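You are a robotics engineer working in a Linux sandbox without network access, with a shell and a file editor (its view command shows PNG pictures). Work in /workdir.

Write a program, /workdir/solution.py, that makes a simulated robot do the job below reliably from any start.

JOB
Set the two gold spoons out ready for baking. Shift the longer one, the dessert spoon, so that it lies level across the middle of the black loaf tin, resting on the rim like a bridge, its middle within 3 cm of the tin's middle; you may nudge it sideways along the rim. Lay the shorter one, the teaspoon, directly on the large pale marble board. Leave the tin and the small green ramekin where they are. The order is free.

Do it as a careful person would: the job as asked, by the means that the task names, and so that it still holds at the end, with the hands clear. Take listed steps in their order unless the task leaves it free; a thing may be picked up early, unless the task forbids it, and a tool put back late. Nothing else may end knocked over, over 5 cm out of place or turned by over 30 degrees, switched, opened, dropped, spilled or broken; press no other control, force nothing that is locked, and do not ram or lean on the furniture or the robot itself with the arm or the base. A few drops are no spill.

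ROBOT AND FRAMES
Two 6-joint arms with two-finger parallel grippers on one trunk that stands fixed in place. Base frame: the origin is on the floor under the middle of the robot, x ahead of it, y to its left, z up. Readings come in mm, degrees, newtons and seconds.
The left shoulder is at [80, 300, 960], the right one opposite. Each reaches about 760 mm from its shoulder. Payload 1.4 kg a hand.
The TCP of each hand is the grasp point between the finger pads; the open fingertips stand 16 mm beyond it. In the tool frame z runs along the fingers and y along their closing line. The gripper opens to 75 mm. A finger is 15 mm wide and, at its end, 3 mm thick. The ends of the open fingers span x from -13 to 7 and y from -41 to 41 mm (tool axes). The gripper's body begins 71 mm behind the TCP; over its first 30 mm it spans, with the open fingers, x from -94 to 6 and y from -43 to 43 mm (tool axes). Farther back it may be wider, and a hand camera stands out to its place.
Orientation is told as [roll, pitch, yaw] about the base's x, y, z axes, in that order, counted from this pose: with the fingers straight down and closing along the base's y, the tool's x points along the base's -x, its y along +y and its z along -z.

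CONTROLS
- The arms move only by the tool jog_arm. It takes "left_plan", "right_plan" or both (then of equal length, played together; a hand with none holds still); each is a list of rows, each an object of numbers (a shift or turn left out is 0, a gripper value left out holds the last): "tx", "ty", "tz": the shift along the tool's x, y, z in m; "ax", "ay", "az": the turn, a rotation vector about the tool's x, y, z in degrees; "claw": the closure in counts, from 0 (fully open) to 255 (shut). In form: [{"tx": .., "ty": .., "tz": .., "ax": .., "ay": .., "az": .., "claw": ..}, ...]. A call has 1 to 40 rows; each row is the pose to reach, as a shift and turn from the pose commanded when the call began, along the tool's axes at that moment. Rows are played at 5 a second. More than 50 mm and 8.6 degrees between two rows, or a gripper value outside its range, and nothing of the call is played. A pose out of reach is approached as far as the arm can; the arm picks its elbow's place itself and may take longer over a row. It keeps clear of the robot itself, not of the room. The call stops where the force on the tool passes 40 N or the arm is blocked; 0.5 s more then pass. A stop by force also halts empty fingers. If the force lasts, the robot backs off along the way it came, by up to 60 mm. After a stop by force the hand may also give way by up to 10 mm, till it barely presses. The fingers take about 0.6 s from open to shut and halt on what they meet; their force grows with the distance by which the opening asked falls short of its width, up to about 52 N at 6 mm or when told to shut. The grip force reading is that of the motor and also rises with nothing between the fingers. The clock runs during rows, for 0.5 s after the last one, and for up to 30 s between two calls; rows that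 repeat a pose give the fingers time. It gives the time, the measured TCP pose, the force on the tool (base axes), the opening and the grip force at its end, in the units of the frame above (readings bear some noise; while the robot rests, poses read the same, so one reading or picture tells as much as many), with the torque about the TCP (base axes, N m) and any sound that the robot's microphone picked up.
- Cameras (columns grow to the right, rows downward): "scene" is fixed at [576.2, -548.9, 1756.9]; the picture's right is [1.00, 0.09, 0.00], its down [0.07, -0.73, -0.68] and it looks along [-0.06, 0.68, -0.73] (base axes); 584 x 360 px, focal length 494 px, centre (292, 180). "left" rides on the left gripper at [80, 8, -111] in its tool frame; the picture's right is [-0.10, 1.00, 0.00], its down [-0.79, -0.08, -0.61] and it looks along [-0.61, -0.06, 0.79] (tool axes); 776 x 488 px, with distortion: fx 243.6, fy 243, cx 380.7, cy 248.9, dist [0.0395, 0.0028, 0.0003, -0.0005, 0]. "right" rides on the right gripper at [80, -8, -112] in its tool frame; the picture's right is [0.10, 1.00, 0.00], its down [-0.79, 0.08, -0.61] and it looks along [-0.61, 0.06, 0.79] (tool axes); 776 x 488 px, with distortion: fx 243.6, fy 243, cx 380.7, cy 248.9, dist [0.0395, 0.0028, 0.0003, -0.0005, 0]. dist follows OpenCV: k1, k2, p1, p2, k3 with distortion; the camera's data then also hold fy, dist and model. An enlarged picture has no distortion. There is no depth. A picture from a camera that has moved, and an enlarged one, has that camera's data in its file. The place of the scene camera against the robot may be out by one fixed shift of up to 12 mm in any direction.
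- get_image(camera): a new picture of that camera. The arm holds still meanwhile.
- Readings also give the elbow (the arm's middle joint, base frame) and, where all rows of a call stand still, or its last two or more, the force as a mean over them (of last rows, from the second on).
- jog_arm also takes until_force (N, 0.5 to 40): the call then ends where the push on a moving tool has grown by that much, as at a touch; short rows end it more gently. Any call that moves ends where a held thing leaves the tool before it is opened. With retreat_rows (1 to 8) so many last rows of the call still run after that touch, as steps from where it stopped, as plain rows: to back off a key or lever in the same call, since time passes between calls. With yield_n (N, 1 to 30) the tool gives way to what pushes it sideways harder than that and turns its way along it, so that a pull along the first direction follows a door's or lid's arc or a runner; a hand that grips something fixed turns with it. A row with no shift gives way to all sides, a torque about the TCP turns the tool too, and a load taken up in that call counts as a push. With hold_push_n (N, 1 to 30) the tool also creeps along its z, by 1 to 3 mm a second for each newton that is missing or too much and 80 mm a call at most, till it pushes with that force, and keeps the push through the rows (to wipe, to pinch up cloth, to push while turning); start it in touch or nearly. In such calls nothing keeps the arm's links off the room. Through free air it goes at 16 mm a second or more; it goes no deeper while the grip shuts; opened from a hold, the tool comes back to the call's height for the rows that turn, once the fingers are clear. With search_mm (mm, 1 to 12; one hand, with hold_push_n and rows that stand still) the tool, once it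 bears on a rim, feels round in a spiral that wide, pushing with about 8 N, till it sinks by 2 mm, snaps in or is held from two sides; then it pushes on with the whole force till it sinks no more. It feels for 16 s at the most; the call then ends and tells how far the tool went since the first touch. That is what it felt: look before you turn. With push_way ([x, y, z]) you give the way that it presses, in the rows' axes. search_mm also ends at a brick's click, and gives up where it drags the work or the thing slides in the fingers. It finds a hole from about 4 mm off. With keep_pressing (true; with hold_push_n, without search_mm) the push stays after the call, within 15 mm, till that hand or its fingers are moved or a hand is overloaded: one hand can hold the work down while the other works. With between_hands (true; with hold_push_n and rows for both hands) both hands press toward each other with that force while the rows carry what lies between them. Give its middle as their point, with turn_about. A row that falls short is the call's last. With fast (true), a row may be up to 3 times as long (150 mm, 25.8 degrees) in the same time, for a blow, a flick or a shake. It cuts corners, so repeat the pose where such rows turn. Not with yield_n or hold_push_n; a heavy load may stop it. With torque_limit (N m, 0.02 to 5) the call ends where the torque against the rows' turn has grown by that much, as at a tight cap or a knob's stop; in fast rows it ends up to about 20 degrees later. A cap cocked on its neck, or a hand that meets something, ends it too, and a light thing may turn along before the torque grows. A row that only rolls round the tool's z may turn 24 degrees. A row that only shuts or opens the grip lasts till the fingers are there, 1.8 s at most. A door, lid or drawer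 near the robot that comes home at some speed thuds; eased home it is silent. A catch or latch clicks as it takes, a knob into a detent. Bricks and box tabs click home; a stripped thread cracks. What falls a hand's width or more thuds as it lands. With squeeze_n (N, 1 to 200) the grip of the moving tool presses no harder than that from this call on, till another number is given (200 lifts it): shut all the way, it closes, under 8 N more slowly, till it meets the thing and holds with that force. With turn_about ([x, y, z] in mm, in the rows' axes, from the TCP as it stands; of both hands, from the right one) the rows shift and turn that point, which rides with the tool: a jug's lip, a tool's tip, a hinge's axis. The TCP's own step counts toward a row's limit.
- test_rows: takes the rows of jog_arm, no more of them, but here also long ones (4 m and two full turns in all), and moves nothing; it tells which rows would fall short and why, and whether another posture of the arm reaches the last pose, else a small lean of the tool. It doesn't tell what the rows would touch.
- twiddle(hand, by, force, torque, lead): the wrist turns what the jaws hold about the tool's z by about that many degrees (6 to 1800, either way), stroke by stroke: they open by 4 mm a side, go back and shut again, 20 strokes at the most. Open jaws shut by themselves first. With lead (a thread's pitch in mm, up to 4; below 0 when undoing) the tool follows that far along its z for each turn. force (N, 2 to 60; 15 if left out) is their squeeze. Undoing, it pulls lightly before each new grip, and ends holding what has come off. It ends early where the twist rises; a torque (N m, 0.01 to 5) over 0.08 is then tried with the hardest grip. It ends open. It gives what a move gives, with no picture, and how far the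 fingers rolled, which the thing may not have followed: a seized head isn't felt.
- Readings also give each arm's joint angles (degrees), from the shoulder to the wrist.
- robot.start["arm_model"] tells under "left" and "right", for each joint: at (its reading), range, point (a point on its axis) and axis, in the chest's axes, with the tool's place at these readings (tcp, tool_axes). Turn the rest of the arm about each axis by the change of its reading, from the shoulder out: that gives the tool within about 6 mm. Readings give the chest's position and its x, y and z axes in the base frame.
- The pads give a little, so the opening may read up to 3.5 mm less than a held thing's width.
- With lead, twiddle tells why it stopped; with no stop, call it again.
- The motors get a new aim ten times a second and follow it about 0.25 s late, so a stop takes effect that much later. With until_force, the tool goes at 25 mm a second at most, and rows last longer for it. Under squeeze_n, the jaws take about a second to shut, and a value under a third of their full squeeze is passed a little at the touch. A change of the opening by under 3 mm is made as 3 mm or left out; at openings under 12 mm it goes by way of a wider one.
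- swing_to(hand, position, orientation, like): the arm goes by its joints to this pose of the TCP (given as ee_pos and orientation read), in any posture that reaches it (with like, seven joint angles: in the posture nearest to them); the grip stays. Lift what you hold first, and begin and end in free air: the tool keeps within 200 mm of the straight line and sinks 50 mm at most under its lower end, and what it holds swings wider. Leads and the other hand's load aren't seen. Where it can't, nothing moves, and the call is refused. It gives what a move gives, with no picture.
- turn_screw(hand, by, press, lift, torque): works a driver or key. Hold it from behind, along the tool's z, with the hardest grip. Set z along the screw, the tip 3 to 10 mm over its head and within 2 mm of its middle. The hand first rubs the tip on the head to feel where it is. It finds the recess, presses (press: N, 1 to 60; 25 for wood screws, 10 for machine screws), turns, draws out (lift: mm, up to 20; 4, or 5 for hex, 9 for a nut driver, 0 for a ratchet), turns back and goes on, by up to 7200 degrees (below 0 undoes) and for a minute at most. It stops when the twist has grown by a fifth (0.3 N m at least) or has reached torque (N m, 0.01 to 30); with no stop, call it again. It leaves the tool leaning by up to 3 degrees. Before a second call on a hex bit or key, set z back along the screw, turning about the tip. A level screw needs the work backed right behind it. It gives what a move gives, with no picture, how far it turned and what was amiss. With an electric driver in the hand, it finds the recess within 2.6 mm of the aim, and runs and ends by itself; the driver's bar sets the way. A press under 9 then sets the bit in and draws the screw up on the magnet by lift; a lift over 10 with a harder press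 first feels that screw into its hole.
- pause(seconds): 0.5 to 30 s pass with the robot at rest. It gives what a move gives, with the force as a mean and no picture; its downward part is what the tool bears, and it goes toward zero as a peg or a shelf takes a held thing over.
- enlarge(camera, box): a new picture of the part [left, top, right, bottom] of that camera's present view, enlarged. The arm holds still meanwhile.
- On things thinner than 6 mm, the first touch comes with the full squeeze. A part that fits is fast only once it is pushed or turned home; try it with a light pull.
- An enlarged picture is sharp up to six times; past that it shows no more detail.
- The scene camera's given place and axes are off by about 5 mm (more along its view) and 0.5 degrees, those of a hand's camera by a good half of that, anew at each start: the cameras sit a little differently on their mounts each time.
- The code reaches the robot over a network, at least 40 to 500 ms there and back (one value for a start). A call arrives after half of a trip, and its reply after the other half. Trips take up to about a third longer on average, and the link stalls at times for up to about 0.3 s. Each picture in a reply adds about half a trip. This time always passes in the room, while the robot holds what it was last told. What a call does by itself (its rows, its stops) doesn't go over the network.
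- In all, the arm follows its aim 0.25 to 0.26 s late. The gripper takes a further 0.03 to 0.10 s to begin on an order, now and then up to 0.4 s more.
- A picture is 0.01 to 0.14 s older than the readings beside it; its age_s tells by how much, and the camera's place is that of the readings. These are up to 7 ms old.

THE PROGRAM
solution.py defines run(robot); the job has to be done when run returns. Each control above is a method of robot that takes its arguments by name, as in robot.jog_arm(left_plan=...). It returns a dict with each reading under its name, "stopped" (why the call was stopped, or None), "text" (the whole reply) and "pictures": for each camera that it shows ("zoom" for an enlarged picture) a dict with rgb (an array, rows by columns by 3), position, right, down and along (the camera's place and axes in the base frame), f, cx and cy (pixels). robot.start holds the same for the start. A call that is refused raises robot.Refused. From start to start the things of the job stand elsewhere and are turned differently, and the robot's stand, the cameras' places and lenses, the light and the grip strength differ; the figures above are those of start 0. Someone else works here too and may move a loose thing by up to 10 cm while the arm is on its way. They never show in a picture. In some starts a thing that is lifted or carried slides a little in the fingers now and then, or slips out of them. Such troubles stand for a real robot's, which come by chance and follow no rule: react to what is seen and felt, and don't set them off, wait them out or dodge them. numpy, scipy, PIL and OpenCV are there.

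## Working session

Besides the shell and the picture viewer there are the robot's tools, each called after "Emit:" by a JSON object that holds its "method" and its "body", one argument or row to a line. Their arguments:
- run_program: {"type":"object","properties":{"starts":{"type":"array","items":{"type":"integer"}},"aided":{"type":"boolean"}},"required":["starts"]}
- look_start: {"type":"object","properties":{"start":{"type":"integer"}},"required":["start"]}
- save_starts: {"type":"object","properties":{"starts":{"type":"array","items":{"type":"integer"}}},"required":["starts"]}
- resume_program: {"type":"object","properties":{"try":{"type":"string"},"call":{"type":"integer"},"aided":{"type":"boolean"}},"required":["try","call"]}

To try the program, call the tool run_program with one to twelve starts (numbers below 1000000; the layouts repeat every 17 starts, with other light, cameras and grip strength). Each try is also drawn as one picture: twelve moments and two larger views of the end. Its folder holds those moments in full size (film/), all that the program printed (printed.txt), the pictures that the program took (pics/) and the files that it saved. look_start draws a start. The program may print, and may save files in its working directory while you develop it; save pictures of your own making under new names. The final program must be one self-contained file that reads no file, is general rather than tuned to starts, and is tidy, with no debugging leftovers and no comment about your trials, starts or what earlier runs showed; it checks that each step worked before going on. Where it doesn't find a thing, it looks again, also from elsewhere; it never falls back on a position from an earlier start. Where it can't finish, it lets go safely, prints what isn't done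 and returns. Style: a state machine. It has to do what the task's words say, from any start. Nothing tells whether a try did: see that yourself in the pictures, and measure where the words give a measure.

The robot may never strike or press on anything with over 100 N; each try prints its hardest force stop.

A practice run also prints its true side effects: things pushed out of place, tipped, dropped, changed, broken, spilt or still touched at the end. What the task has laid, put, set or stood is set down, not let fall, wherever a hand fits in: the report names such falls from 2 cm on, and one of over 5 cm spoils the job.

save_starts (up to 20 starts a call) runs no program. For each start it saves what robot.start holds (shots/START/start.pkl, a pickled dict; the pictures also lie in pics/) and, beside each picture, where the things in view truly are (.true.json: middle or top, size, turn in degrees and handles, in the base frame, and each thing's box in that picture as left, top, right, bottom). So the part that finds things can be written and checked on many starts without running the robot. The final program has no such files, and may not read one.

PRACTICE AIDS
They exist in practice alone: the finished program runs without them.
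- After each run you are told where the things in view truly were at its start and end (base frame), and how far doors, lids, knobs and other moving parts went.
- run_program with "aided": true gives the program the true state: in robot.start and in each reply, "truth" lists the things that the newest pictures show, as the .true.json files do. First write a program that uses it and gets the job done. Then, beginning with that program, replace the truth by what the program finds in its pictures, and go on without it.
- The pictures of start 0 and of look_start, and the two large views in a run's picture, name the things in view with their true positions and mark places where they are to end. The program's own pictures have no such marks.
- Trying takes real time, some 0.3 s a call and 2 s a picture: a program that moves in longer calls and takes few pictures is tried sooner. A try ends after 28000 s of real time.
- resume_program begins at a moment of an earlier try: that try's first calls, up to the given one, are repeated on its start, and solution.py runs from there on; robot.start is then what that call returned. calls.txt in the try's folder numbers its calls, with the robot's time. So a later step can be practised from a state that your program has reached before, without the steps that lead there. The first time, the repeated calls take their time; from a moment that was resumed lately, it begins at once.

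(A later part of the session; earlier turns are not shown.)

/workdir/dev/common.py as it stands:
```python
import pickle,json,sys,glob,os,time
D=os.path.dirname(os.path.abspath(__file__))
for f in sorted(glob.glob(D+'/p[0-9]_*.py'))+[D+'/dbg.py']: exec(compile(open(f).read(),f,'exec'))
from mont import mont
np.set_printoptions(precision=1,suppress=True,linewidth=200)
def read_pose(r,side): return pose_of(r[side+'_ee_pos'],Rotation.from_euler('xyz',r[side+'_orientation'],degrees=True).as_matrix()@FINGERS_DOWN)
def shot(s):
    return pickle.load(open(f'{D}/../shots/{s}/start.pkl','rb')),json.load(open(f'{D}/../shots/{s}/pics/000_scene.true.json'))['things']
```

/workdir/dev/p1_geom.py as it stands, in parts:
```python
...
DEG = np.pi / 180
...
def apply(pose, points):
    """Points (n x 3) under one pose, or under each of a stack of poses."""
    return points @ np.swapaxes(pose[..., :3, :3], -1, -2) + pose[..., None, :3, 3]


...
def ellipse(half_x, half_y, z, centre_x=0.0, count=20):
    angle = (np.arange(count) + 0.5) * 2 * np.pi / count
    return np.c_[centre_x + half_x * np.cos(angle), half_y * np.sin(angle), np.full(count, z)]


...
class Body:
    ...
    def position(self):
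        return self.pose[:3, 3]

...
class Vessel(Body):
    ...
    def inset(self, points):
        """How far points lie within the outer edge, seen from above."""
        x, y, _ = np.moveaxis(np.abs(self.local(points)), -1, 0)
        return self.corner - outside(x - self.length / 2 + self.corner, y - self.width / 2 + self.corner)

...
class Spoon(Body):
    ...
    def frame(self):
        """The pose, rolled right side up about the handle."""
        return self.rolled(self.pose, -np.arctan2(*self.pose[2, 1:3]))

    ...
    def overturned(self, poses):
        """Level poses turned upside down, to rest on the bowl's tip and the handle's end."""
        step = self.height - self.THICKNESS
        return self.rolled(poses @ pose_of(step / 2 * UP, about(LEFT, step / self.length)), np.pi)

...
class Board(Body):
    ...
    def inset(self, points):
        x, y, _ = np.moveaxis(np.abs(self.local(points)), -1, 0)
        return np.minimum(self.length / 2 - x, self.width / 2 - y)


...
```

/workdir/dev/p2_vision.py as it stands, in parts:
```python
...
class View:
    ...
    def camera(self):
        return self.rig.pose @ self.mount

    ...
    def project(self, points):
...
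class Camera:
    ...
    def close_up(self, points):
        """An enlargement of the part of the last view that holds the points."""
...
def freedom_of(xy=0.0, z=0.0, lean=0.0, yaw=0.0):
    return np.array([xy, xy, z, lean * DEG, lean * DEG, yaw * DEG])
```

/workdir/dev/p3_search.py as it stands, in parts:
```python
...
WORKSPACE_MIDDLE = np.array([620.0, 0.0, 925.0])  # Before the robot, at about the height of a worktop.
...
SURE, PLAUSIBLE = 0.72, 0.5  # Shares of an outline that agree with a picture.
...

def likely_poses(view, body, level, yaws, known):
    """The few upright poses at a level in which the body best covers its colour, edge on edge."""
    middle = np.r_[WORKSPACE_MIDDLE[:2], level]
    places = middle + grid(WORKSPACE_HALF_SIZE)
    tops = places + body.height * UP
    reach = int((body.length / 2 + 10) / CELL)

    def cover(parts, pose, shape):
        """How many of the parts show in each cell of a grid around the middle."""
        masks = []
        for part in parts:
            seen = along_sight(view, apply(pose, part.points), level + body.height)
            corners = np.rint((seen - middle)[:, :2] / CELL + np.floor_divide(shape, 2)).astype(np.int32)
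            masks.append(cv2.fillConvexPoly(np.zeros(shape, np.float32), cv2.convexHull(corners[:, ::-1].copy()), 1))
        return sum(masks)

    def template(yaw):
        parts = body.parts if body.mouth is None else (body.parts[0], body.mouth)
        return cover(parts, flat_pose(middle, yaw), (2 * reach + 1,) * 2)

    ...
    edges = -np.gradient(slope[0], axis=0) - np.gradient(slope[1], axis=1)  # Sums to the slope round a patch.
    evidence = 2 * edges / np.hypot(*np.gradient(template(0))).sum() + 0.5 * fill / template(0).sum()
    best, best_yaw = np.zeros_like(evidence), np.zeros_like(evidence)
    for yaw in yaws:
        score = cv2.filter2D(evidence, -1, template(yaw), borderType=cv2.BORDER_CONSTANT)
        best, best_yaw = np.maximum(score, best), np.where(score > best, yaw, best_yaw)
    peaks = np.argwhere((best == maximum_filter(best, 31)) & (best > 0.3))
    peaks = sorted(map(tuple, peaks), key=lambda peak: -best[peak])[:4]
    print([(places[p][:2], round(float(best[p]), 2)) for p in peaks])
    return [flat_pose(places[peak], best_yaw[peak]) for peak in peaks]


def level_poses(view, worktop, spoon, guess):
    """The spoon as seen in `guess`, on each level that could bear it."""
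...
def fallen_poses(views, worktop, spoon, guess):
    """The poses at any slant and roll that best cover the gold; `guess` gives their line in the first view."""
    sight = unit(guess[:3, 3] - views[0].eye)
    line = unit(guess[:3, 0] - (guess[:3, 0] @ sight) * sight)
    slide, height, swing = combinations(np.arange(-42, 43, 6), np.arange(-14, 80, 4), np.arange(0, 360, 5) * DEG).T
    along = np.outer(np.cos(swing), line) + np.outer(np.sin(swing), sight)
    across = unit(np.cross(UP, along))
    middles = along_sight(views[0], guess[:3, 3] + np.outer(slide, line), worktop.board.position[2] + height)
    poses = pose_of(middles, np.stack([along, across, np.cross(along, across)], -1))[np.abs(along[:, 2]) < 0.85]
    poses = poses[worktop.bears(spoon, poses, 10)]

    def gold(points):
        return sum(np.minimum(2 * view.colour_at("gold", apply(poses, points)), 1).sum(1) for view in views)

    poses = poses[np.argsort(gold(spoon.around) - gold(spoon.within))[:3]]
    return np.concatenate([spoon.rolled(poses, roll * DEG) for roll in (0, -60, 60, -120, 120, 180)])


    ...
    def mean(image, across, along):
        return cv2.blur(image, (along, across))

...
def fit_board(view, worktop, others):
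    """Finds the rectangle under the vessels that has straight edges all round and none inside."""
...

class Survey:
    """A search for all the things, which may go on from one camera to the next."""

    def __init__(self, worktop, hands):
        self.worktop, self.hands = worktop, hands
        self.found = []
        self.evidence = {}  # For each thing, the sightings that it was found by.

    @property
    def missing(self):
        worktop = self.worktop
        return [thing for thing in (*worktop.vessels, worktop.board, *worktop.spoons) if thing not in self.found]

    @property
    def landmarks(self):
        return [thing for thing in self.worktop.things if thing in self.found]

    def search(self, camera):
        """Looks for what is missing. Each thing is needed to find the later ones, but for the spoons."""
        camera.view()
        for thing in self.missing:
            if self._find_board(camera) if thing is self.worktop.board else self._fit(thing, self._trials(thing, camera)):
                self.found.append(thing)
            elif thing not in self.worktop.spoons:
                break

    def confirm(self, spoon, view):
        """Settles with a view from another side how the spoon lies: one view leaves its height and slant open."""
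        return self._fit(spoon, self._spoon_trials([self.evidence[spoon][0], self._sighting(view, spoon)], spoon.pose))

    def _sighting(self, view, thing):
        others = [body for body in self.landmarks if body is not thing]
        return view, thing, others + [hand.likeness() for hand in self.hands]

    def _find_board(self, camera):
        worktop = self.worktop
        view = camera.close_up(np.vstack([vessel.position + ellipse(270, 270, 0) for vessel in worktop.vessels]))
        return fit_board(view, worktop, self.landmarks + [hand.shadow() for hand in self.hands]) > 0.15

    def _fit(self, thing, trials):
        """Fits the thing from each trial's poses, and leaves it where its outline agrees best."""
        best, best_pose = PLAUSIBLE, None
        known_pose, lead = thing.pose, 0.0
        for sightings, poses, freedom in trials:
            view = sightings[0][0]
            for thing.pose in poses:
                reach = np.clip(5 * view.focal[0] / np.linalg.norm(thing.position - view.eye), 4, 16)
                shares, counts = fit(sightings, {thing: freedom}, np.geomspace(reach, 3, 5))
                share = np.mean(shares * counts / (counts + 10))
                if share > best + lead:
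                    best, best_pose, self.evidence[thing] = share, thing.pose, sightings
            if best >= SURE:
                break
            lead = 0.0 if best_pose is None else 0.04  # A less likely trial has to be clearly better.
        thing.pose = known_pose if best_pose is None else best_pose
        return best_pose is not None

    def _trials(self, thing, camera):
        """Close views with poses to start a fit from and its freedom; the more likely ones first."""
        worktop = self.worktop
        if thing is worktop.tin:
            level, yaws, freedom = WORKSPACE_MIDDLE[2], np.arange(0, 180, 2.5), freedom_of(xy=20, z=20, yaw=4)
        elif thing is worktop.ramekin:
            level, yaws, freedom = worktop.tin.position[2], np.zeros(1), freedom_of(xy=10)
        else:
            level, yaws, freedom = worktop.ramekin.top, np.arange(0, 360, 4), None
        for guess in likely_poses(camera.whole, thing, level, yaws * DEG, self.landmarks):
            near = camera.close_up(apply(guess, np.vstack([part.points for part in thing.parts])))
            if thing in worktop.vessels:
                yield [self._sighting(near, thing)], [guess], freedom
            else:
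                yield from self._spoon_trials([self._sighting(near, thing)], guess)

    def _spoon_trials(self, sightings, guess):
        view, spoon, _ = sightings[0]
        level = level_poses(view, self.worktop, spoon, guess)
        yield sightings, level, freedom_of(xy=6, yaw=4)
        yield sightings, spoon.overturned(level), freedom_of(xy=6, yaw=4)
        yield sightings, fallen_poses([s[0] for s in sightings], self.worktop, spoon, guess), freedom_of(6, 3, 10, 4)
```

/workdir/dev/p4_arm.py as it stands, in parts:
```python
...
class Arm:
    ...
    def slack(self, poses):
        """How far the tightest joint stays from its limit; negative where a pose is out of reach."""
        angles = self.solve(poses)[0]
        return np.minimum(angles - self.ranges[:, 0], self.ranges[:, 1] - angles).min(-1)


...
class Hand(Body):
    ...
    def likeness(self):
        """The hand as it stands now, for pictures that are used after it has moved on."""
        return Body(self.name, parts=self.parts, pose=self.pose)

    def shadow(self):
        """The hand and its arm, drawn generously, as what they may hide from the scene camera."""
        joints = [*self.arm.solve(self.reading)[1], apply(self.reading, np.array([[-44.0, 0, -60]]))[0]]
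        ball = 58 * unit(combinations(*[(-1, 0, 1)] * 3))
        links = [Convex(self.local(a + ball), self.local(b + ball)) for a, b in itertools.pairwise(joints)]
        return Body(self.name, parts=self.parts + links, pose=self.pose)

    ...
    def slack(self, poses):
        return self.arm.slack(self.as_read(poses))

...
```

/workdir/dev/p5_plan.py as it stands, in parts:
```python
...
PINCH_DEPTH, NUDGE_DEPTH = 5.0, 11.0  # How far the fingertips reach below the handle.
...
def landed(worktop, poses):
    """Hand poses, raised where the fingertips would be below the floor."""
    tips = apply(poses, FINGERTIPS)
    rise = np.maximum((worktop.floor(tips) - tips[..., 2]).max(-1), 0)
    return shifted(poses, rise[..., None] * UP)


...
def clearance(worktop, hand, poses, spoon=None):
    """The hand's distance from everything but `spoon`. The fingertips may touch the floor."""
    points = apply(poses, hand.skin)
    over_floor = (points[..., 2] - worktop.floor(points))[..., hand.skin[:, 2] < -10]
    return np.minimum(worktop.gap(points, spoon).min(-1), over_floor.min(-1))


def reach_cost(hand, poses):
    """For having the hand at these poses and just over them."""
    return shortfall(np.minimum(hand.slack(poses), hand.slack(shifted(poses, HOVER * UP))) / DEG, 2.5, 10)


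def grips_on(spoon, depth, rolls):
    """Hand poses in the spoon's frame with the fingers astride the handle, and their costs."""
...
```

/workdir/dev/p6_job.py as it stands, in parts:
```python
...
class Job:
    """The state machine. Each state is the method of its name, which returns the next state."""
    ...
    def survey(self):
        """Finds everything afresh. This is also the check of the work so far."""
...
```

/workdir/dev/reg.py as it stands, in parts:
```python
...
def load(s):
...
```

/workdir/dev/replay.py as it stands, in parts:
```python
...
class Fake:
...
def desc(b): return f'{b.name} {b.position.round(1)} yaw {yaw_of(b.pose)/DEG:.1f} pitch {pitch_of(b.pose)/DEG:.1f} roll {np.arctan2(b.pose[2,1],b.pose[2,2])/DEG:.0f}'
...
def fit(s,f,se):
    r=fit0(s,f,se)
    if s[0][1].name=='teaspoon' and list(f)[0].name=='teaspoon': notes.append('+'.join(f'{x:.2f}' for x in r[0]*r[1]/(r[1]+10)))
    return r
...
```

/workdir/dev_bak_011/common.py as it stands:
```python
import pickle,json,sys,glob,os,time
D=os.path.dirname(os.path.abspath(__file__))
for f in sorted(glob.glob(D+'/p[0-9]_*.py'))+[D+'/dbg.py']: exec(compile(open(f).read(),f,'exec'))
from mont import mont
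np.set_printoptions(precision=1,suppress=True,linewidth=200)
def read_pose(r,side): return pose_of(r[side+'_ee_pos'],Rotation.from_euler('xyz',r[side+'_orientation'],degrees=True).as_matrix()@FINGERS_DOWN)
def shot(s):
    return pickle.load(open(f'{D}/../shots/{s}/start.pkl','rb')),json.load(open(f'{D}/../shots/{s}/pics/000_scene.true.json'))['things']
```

```bash
cd /workdir/dev; python3 - <<'EOF'
def sub(f,a,b,n=1):
    s=open(f).read(); assert s.count(a)>=1,(f,a[:60]); assert n!=1 or s.count(a)==1,(f,a[:60],s.count(a)); open(f,'w').write(s.replace(a,b))
sub('p3_search.py',"    print([(places[p][:2], round(float(best[p]), 2)) for p in peaks])\n","")
sub('p3_search.py','''def likely_poses(view, body, level, yaws, known):
    """The few upright poses at a level in which the body best covers its colour, edge on edge."""''','''def likely_poses(view, body, parts, level, yaws, known):
    """The few upright poses at a level in which these parts of the body best cover its colour, edge on edge."""''')
sub('p3_search.py','''    def cover(parts, pose, shape):
        """How many of the parts show in each cell of a grid around the middle."""
        masks = []
        for part in parts:''','''    def cover(shapes, pose, size):
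        """How many of the shapes show in each cell of a grid around the middle."""
        masks = []
        for part in shapes:''')
sub('p3_search.py','np.floor_divide(shape, 2)','np.floor_divide(size, 2)')
sub('p3_search.py','np.zeros(shape, np.float32)','np.zeros(size, np.float32)')
sub('p3_search.py','''        parts = body.parts if body.mouth is None else (body.parts[0], body.mouth)
''','')
sub('p3_search.py','np.arange(-42, 43, 6), np.arange(-14','np.arange(-42, 67, 6), np.arange(-14')
s=open('p3_search.py').read()
a=s.index('class Survey')
s=s[:a]+'''class Survey:
    """A search for all the things, which may go on from one camera to the next.

    A trial is a list of sightings, poses from which to fit a thing to them, and the fit's freedom.
    """

    def __init__(self, worktop, hands):
        self.worktop, self.hands = worktop, hands
        self.found = []
        self.evidence = {}  # For each thing, the sightings that it was found by.

    @property
    def missing(self):
        worktop = self.worktop
        return [thing for thing in (*worktop.vessels, worktop.board, *worktop.spoons) if thing not in self.found]

    @property
    def landmarks(self):
        return [thing for thing in self.worktop.things if thing in self.found]

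    def search(self, camera):
        """Looks for what is missing. Each thing is needed to find the later ones, but for the spoons."""
        camera.view()
        for thing in self.missing:
            if self._find(thing, camera):
                self.found.append(thing)
            elif thing not in self.worktop.spoons:
                break

    def confirm(self, spoon, view):
        """Settles with a view from another side how the spoon lies: one view leaves its height and slant open."""
        sightings = [self.evidence[spoon][0], self._sighting(view, spoon)]
        return self._fit(spoon, [*self._level_trials(sightings, spoon.pose), self._fallen_trial(sightings, spoon.pose)])

    def _find(self, thing, camera):
        worktop = self.worktop
        if thing is worktop.board:
            view = camera.close_up(np.vstack([vessel.position + ellipse(270, 270, 0) for vessel in worktop.vessels]))
            return fit_board(view, worktop, self.landmarks + [hand.shadow() for hand in self.hands]) > 0.15
        trials = self._vessel_trials if thing in worktop.vessels else self._spoon_trials
        return self._fit(thing, trials(thing, camera))

    def _fit(self, thing, trials):
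        """Takes the trials in turn, and leaves the thing where its outline agrees best."""
        best, best_pose = PLAUSIBLE, None
        known_pose, lead = thing.pose, 0.0
        for sightings, poses, freedom in trials:
            view = sightings[0][0]
            for thing.pose in poses:
                reach = np.clip(5 * view.focal[0] / np.linalg.norm(thing.position - view.eye), 4, 16)
                shares, counts = fit(sightings, {thing: freedom}, np.geomspace(reach, 3, 5))
                share = np.mean(shares * counts / (counts + 10))
                if share > best + lead:
                    best, best_pose, self.evidence[thing] = share, thing.pose, sightings
            if best >= SURE:
                break
            lead = 0.0 if best_pose is None else 0.04  # A less likely trial has to be clearly better.
        thing.pose = known_pose if best_pose is None else best_pose
        return best_pose is not None

    def _sighting(self, view, thing):
        others = [body for body in self.landmarks if body is not thing]
        return view, thing, others + [hand.likeness() for hand in self.hands]

    def _vessel_trials(self, vessel, camera):
        tin = self.worktop.tin
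        if vessel is tin:
            level, yaws, freedom = WORKSPACE_MIDDLE[2], np.arange(0, 180, 2.5), freedom_of(xy=20, z=20, yaw=4)
        else:
            level, yaws, freedom = tin.position[2], np.zeros(1), freedom_of(xy=10)
        for guess in likely_poses(camera.whole, vessel, [vessel.parts[0], vessel.mouth], level, yaws * DEG, []):
            near = camera.close_up(apply(guess, np.vstack([part.points for part in vessel.parts])))
            yield [self._sighting(near, vessel)], [guess], freedom

    def _spoon_trials(self, spoon, camera):
        """First the whole spoon lying level; then its handle alone, beginning where the spoon last was."""
        level, yaws = self.worktop.ramekin.top, np.arange(0, 360, 4) * DEG
        places = [spoon.position] if spoon.position.any() else []
        for guess in likely_poses(camera.whole, spoon, spoon.parts, level, yaws, self.landmarks):
            places.append(guess[:3, 3])
            near = camera.close_up(apply(guess, spoon.skin))
            yield from self._level_trials([self._sighting(near, spoon)], guess)
        for place in places[:3]:
            near = camera.close_up(place + ellipse(110, 110, 0))
            lines = likely_poses(near, spoon, spoon.parts[1:], level, yaws[:45], self.landmarks)
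            for line in sorted(lines, key=lambda line: np.ptp(near.project(np.array([line[:3, 3], place])), 0).sum())[:2]:
                yield self._fallen_trial([self._sighting(near, spoon)], line)

    def _level_trials(self, sightings, guess):
        view, spoon, _ = sightings[0]
        poses = level_poses(view, self.worktop, spoon, guess)
        return [(sightings, variant, freedom_of(xy=6, yaw=4)) for variant in (poses, spoon.overturned(poses))]

    def _fallen_trial(self, sightings, guess):
        views, spoon = [sighting[0] for sighting in sightings], sightings[0][1]
        return sightings, fallen_poses(views, self.worktop, spoon, guess), freedom_of(6, 3, 10, 4)
'''
open('p3_search.py','w').write(s)
EOF
cat > d2.py <<'EOF'
import sys; sys.argv=sys.argv[:1]
exec(open('replay.py').read())
L=pickle.load(open('../runs/015_start34/log.pkl','rb')); F=Fake(L); job=Job(F)
i=[i for i,c in enumerate(L) if c[0]=='get_image' and c[1]['camera']=='scene'][1]; F.i=i; j=i+1
while j<len(L) and L[j][0]=='enlarge': F.zooms.append(L[j]); j+=1
job.survey(); w=job.worktop; sp=w.teaspoon; h=job.hands[0]; print(desc(sp),desc(w.ramekin),desc(w.board),w.board.inset(apply(sp.pose,sp.skin)).min())
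g,c=grips_on(sp,PINCH_DEPTH,[0]); st=landed(w,sp.frame@g); r=reach_cost(h,st); cl=clearance(w,h,st,sp)
z=g[:,:3,2]; tilt=np.degrees(np.arcsin(z[:,0])).round(); al=(g@[.5,0,12,1])[:,0].round()
for t in np.unique(tilt[tilt>30]):
    m=tilt==t; print(t,'grip',np.isfinite(c[m]).astype(int),'reach',(h.slack(st[m])/DEG).round().astype(int),'clear',cl[m].round().astype(int))
EOF
python3 d2.py
```

```text
teaspoon [646.9 291.6 934.8] yaw -24.5 pitch 0.0 roll 0 ramekin [587.4 256.1 934.8] yaw 0.0 pitch 0.0 roll -0 marble board [665.  135.6 934.8] yaw 92.0 pitch -0.0 roll 0 27.298531786229972
32.0 grip [1 1 1 1 1 1 1 1 1 1 1] reach [-20 -20 -20 -20 -20 -20 -20 -20 -20 -20 -20] clear [-2 -3  0 -2 -1  0  1  5  8 12 16]
35.0 grip [1 1 1 1 1 1 1 1 1 1 1] reach [  4  -1 -10 -20 -20 -20 -20 -20 -20 -20 -20] clear [-2 -2 -1 -2  0  0 -1  4  5 10 13]
38.0 grip [1 1 1 1 1 1 1 1 1 1 1] reach [ 15  11   7   2  -4 -19 -20 -20 -20 -20 -20] clear [-2 -2 -1 -2  0 -1 -2  2  3  7 11]
41.0 grip [1 1 1 1 1 1 1 1 1 1 1] reach [ 23  20  17  14  10   5   0  -8 -20 -20 -20] clear [-2 -2 -1 -2  0 -2 -1  1  1  6  8]
44.0 grip [1 1 1 1 1 1 1 1 1 1 1] reach [ 30  27  25  22  19  16  12   8   3  -4 -16] clear [-2 -2 -1 -1 -1 -2  0  0 -1  4  5]
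47.0 grip [0 1 1 1 1 1 1 1 1 1 1] reach [36 34 31 29 26 24 21 17 14 10  5] clear [-3 -2 -2 -1 -1 -1  1 -1 -1  1  2]
50.0 grip [0 1 1 1 1 1 1 1 1 1 1] reach [41 39 37 35 33 30 28 25 22 19 16] clear [-3 -3 -2 -1 -2 -1  0 -2  0  1  0]
53.0 grip [0 1 1 1 1 1 1 1 1 1 1] reach [46 45 43 41 38 36 34 31 29 26 23] clear [-3 -2 -2 -1 -2 -1 -1 -2  0  0 -1]
56.0 grip [0 1 1 1 1 1 1 1 1 1 1] reach [51 49 47 46 44 41 39 37 35 32 30] clear [-3 -2 -2 -1 -2 -2 -2 -2 -2 -2 -2]
59.0 grip [0 0 1 1 1 1 1 1 1 1 1] reach [55 54 52 50 48 46 44 42 40 38 36] clear [ -3  -2  -2  -8  -9 -10 -10 -11 -11 -11 -11]
62.0 grip [0 0 1 1 1 1 1 1 1 1 1] reach [59 58 56 54 52 51 49 47 45 43 41] clear [ -4  -4  -4 -16 -17 -19 -19 -20 -20 -20 -20]
65.0 grip [0 0 0 1 1 1 1 1 1 1 1] reach [60 60 60 58 56 55 53 51 49 47 45] clear [-13 -13 -24 -24 -25 -27 -29 -29 -29 -29 -29]
68.0 grip [0 0 0 1 1 1 1 1 1 1 1] reach [59 59 59 60 60 58 57 55 53 51 49] clear [-21 -21 -31 -33 -33 -35 -37 -37 -37 -37 -37]
71.0 grip [0 0 0 0 1 1 1 1 1 1 1] reach [58 58 58 59 59 59 60 58 56 55 53] clear [-30 -30 -39 -41 -44 -44 -46 -46 -46 -46 -46]
74.0 grip [0 0 0 0 0 0 1 1 1 1 1] reach [57 57 57 58 58 59 59 59 60 58 56] clear [-39 -46 -49 -49 -52 -55 -55 -55 -55 -55 -55]
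77.0 grip [0 0 0 0 0 0 0 0 1 1 1] reach [55 55 56 56 57 57 58 59 59 59 59] clear [-47 -54 -57 -60 -63 -63 -63 -63 -63 -63 -63]
80.0 grip [0 0 0 0 0 0 0 0 0 0 1] reach [48 49 49 50 50 51 52 52 53 54 54] clear [-61 -64 -64 -68 -71 -71 -71 -71 -71 -71 -71]
83.0 grip [0 0 0 0 0 0 0 0 0 0 1] reach [42 42 43 43 44 45 45 46 47 47 48] clear [-68 -72 -75 -79 -79 -79 -79 -79 -79 -79 -79]
```

```bash
cd /workdir/dev; ls; wc -l p[0-9]_*.py; cat build.sh; cat p1_geom.py
```

```text
b1.py
build.sh
cache.py
col.py
common.py
d1.py
d2.py
dbg.py
drop.py
exp1.py
explore_head.py
fing.py
fr.py
fr2.py
fr3.py
g.py
hook.py
kin.py
mont.py
old
p1_geom.py
p2_vision.py
p3_search.py
p4_arm.py
p5_plan.py
p6_job.py
plantest.py
reach.py
rect.py
reg.py
replay.py
rigs.pkl
s1.py
t.py
tune.py
tune1.py
tv.sh
  300 p1_geom.py
  209 p2_vision.py
  226 p3_search.py
  210 p4_arm.py
  179 p5_plan.py
  266 p6_job.py
 1390 total
#!/bin/bash
cd /workdir/dev
if [ "$1" = final ]; then cat p[0-9]_*.py > ../solution.py; else cat p[0-9]_*.py dbg.py hook.py > ../solution.py; fi
python3 -c "compile(open('../solution.py').read(),'s','exec')" && wc -l ../solution.py
"""Set two spoons out for baking: the dessert spoon across the middle of the loaf
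tin, the teaspoon on the marble board.

The scene camera finds the things by fitting their outlines. Each hand then locates
itself against those things with its own camera, since the arm's readings are too
coarse for a 3 mm handle. Lengths are in mm, angles in radians, poses are 4 x 4.
"""
import enum
import itertools
from dataclasses import dataclass, field, replace

import cv2
import numpy as np
from scipy.ndimage import gaussian_filter1d, map_coordinates, maximum_filter
from scipy.spatial import ConvexHull
from scipy.spatial.transform import Rotation

DEG = np.pi / 180
AHEAD, LEFT, UP = np.eye(3)
FINGERS_DOWN = np.diag([-1.0, 1.0, -1.0])


# --------------------------------------------------------------------------- geometry

def turn(vectors):
    """Rotation matrices from rotation vectors."""
    flat = Rotation.from_rotvec(np.reshape(vectors, (-1, 3))).as_matrix()
    return flat.reshape(np.shape(vectors) + (3,))


def about(axis, angles):
    return turn(np.multiply.outer(angles, axis))


def pose_of(position=(0, 0, 0), rotation=np.eye(3)):
    position, rotation = np.asarray(position, float), np.asarray(rotation, float)
    pose = np.zeros(np.broadcast_shapes(position.shape[:-1], rotation.shape[:-2]) + (4, 4))
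    pose[..., :3, :3], pose[..., :3, 3], pose[..., 3, 3] = rotation, position, 1
    return pose


def flat_pose(position, yaw):
    return pose_of(position, about(UP, yaw))


def shifted(pose, shift):
    return pose_of(pose[..., :3, 3] + shift, pose[..., :3, :3])


def inverse(pose):
    return np.linalg.inv(pose)


def apply(pose, points):
    """Points (n x 3) under one pose, or under each of a stack of poses."""
    return points @ np.swapaxes(pose[..., :3, :3], -1, -2) + pose[..., None, :3, 3]


def difference(pose, origin):
    """Shift and rotation vector, in base axes, that lead from origin to pose."""
    rotation = Rotation.from_matrix(pose[:3, :3] @ origin[:3, :3].T)
    return np.r_[pose[:3, 3] - origin[:3, 3], rotation.as_rotvec()]


def stepped(pose, step):
    """The pose after a shift and a turn about its own origin, both in base axes."""
    return pose_of(pose[:3, 3] + step[..., :3], turn(step[..., 3:]) @ pose[:3, :3])


def between(start, end, count):
    return stepped(start, np.outer(np.linspace(0, 1, count), difference(end, start)))


def distance(pose, other):
    return np.linalg.norm(pose[..., :3, 3] - other[..., :3, 3], axis=-1)


def yaw_of(pose):
    return np.arctan2(pose[..., 1, 0], pose[..., 0, 0])


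def pitch_of(pose):
    return -np.arcsin(pose[..., 2, 0])


def wrapped(angle, period=2 * np.pi):
    return (angle + period / 2) % period - period / 2


def unit(vectors):
    return vectors / np.maximum(np.linalg.norm(vectors, axis=-1, keepdims=True), 1e-9)


def combinations(*axes):
    return np.array(list(itertools.product(*axes)), float)


def ellipse(half_x, half_y, z, centre_x=0.0, count=20):
    angle = (np.arange(count) + 0.5) * 2 * np.pi / count
    return np.c_[centre_x + half_x * np.cos(angle), half_y * np.sin(angle), np.full(count, z)]


def outside(*overshoots):
    """Signed distance from a block, given how far a point lies beyond it in each direction."""
    overshoots = np.array(overshoots)
    return np.linalg.norm(np.maximum(overshoots, 0), axis=0) + np.minimum(overshoots.max(0), 0)


class Convex:
    """A convex part. A hollow one is open at its top face."""

    def __init__(self, *clouds, hollow=False):
        points = np.vstack(clouds)
        hull = ConvexHull(points)
        self.hollow = hollow
        self.points = points[hull.vertices]
        self.facets = hull.equations
        self.planes = np.unique(hull.equations.round(5), axis=0)
        pairs = [(i, j) for i, row in enumerate(hull.neighbors) for j in row
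                 if i < j and self.facets[i, :3] @ self.facets[j, :3] < 1 - 1e-9]
        self.edge_facets = np.array(pairs)
        self.edges = np.array([points[np.intersect1d(hull.simplices[i], hull.simplices[j])]
                               for i, j in pairs])

    def wireframe(self, spacing):
        return np.vstack([np.linspace(a, b, int(np.linalg.norm(b - a) / spacing) + 2) for a, b in self.edges])

    def outline(self, eye):
        """The edges that bound the part as seen from eye."""
        facing = (self.facets[:, :3] @ eye + self.facets[:, 3] > 0)[self.edge_facets]
        return self.edges[facing[:, 0] != facing[:, 1]]

    def blocks(self, eye, targets, reach):
        """Which lines of sight meet the part within reach times the way to their target."""
        rate = (targets - eye) @ self.planes[:, :3].T
        rate[np.abs(rate) < 1e-9] = 1e-9
        time = -(self.planes[:, :3] @ eye + self.planes[:, 3]) / rate
        entries = np.where(rate < 0, time, -np.inf)
        enter, leave = entries.max(1), np.where(rate > 0, time, np.inf).min(1)
        met = (enter < leave) & (enter < reach) & (leave > 0)
        if self.hollow:
            met &= ~((self.planes[entries.argmax(1), 2] > 0.99) & (leave > reach))
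        return met


def wireframe(parts, spacing):
    points = np.vstack([part.wireframe(spacing) for part in parts])
    return points[np.unique((points / spacing * 2).round(), axis=0, return_index=True)[1]]


# ----------------------------------------------------------------------------- things

@dataclass(eq=False)
class Body:
    """Something with a pose: a thing, a hand, or the stand of a camera."""
    name: str
    colour: str = "dark"
    parts: list = field(default_factory=list)
    mouth: Convex = None
    pose: np.ndarray = field(default_factory=pose_of)

    @property
    def position(self):
        return self.pose[:3, 3]

    def local(self, points):
        return (points - self.position) @ self.pose[:3, :3]

    def hides(self, eye, targets, reach=0.999):
        eye, targets = self.local(eye), self.local(targets)
        return np.any([part.blocks(eye, targets, reach) for part in self.parts], axis=0)


class Vessel(Body):
    """A round or oblong dish. The origin lies under its middle; x runs along it."""
    FLOOR = 4.0

    def __init__(self, name, colour, size, corner, rim, flange, taper):
        self.length, self.width, self.height = size
        self.corner, self.rim, self.taper = corner, rim, taper
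        top = self.height
        lip = Convex(self.ring(0.6, top), self.ring(0, top - 1.2), self.ring(0, top - 3.3), hollow=True)
        wall = Convex(self.ring(flange + 0.6, top), self.ring(flange + taper, 3), hollow=True)
        super().__init__(name, colour, [lip, wall], Convex(self.ring(rim, top + 0.1), self.ring(rim, top + 0.2)))

    def ring(self, inset, z):
        radius = max(self.corner - inset, 9)
        circle = ellipse(radius, radius, 0, count=16 if radius < 20 else 32)
        straight = np.array([self.length / 2, self.width / 2, 0]) - (inset + radius) * (AHEAD + LEFT)
        return circle + np.sign(circle) * straight + z * UP

    def inset(self, points):
        """How far points lie within the outer edge, seen from above."""
        x, y, _ = np.moveaxis(np.abs(self.local(points)), -1, 0)
        return self.corner - outside(x - self.length / 2 + self.corner, y - self.width / 2 + self.corner)

    def gap(self, points):
        """Distance from the wall."""
        inset, z = self.inset(points), points[..., 2] - self.position[2]
        wall = self.rim + self.taper * np.clip(1 - z / self.height, 0, 1)
        return outside(np.maximum(-inset, inset - wall), z - self.height)

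    @property
    def top(self):
        return self.position[2] + self.height


class Spoon(Body):
    """The origin lies under the spoon's middle; x runs from the bowl to the handle's end."""
    THICKNESS, NECK_WIDTH, END_WIDTH, height = 3.3, 6.8, 10.8, 7.0

    def __init__(self, name, length, bowl_length, bowl_width):
        self.length, self.bowl_length, self.bowl_width = length, bowl_length, bowl_width
        self.neck, self.bowl_middle = bowl_length - length / 2, (bowl_length - length) / 2
        bowl = [ellipse(bowl_length / 2 * size, bowl_width / 2 * size, z, self.bowl_middle, 24)
                for size, z in ((1, self.height), (1, 5.2), (0.78, 2.2), (0.3, 0))]
        handle = [combinations([x], [-self.width_at(x) / 2, self.width_at(x) / 2], [0, self.THICKNESS])
                  for x in (self.neck, length / 2)]
        super().__init__(name, "gold", [Convex(*bowl), Convex(*handle)])
        self.skin = wireframe(self.parts, 8)
        self.underside = np.outer(np.arange(4 - length / 2, length / 2, 2), AHEAD)
        self.within = np.vstack([ellipse(bowl_length / 3, bowl_width / 3, 5, self.bowl_middle, 8),
                                 np.linspace([self.neck, 0, 2], [length / 2 - 3, 0, 2], 14)])
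        self.around = np.vstack([ellipse(bowl_length / 2 + 7, bowl_width / 2 + 7, 5, self.bowl_middle, 8),
                                 combinations(length / 2 + np.array([4, 8, 12]), [0], [2])])

    @property
    def frame(self):
        """The pose, rolled right side up about the handle."""
        return self.rolled(self.pose, -np.arctan2(*self.pose[2, 1:3]))

    def rolled(self, poses, angle):
        axis = self.THICKNESS / 2 * UP
        return poses @ pose_of(axis, about(AHEAD, angle)) @ pose_of(-axis)

    def overturned(self, poses):
        """Level poses turned upside down, to rest on the bowl's tip and the handle's end."""
        step = self.height - self.THICKNESS
        return self.rolled(poses @ pose_of(step / 2 * UP, about(LEFT, step / self.length)), np.pi)

    def width_at(self, x):
        return np.interp(x, [self.neck, self.length / 2], [self.NECK_WIDTH, self.END_WIDTH])

    def bowl_gap(self, points):
        x, y, z = np.moveaxis(self.local(points), -1, 0)
        across = np.hypot((x - self.bowl_middle) * self.bowl_width / self.bowl_length, y) - self.bowl_width / 2
        return outside(across, np.maximum(-z, z - self.height))

    def gap(self, points):
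        x, y, z = np.moveaxis(np.abs(self.local(points)), -1, 0)
        handle = outside(x - self.length / 2, y - self.END_WIDTH / 2, z - self.THICKNESS)
        return np.minimum(handle, self.bowl_gap(points))


class Board(Body):
    """The origin lies in the middle of the top face; x runs along it."""
    length, width, THICKNESS = 440.0, 330.0, 16.0

    def inset(self, points):
        x, y, _ = np.moveaxis(np.abs(self.local(points)), -1, 0)
        return np.minimum(self.length / 2 - x, self.width / 2 - y)


class Worktop:
    """The things of the job, where they were last seen."""

    def __init__(self):
        self.board = Board("marble board")
        self.tin = Vessel("loaf tin", "dark", (249.5, 130, 70), corner=17, rim=8, flange=4, taper=12.5)
        self.ramekin = Vessel("ramekin", "green", (88, 88, 42), corner=44, rim=3.2, flange=0, taper=4.3)
        self.dessert_spoon = Spoon("dessert spoon", 184, 57.5, 38)
        self.teaspoon = Spoon("teaspoon", 134, 41.5, 28)
        self.vessels, self.spoons = [self.tin, self.ramekin], [self.dessert_spoon, self.teaspoon]
        self.things = self.vessels + self.spoons

    def floor(self, points):
        """The level of the flat surface under each point."""
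        level = self.board.position[2] - Board.THICKNESS * (self.board.inset(points) < 0)
        for vessel in self.vessels:
            level = np.where(vessel.inset(points) > vessel.rim, vessel.position[2] + vessel.FLOOR, level)
        return level

    def surface(self, points):
        """The level of the floor, wall or rim under each point."""
        level = self.floor(points)
        for vessel in self.vessels:
            inset = vessel.inset(points)
            wall = vessel.top - vessel.height * np.maximum(inset - vessel.rim, 0) / vessel.taper
            level = np.where(inset > 0, np.maximum(level, wall), level)
        return level

    def bears(self, spoon, poses, tolerance):
        """Whether the spoon would rest in these poses: touching on both sides of its middle, sunk in nowhere."""
        points = apply(poses, spoon.underside)
        heights = np.array_split(points[..., 2] - self.surface(points), 2, axis=-1)
        return np.all([np.abs(half.min(-1)) < tolerance for half in heights], axis=0)

    def gap(self, points, held=None):
        """Distance from the nearest thing that stands above the floor."""
        return np.min([thing.gap(points) for thing in self.things if thing is not held], axis=0)
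```

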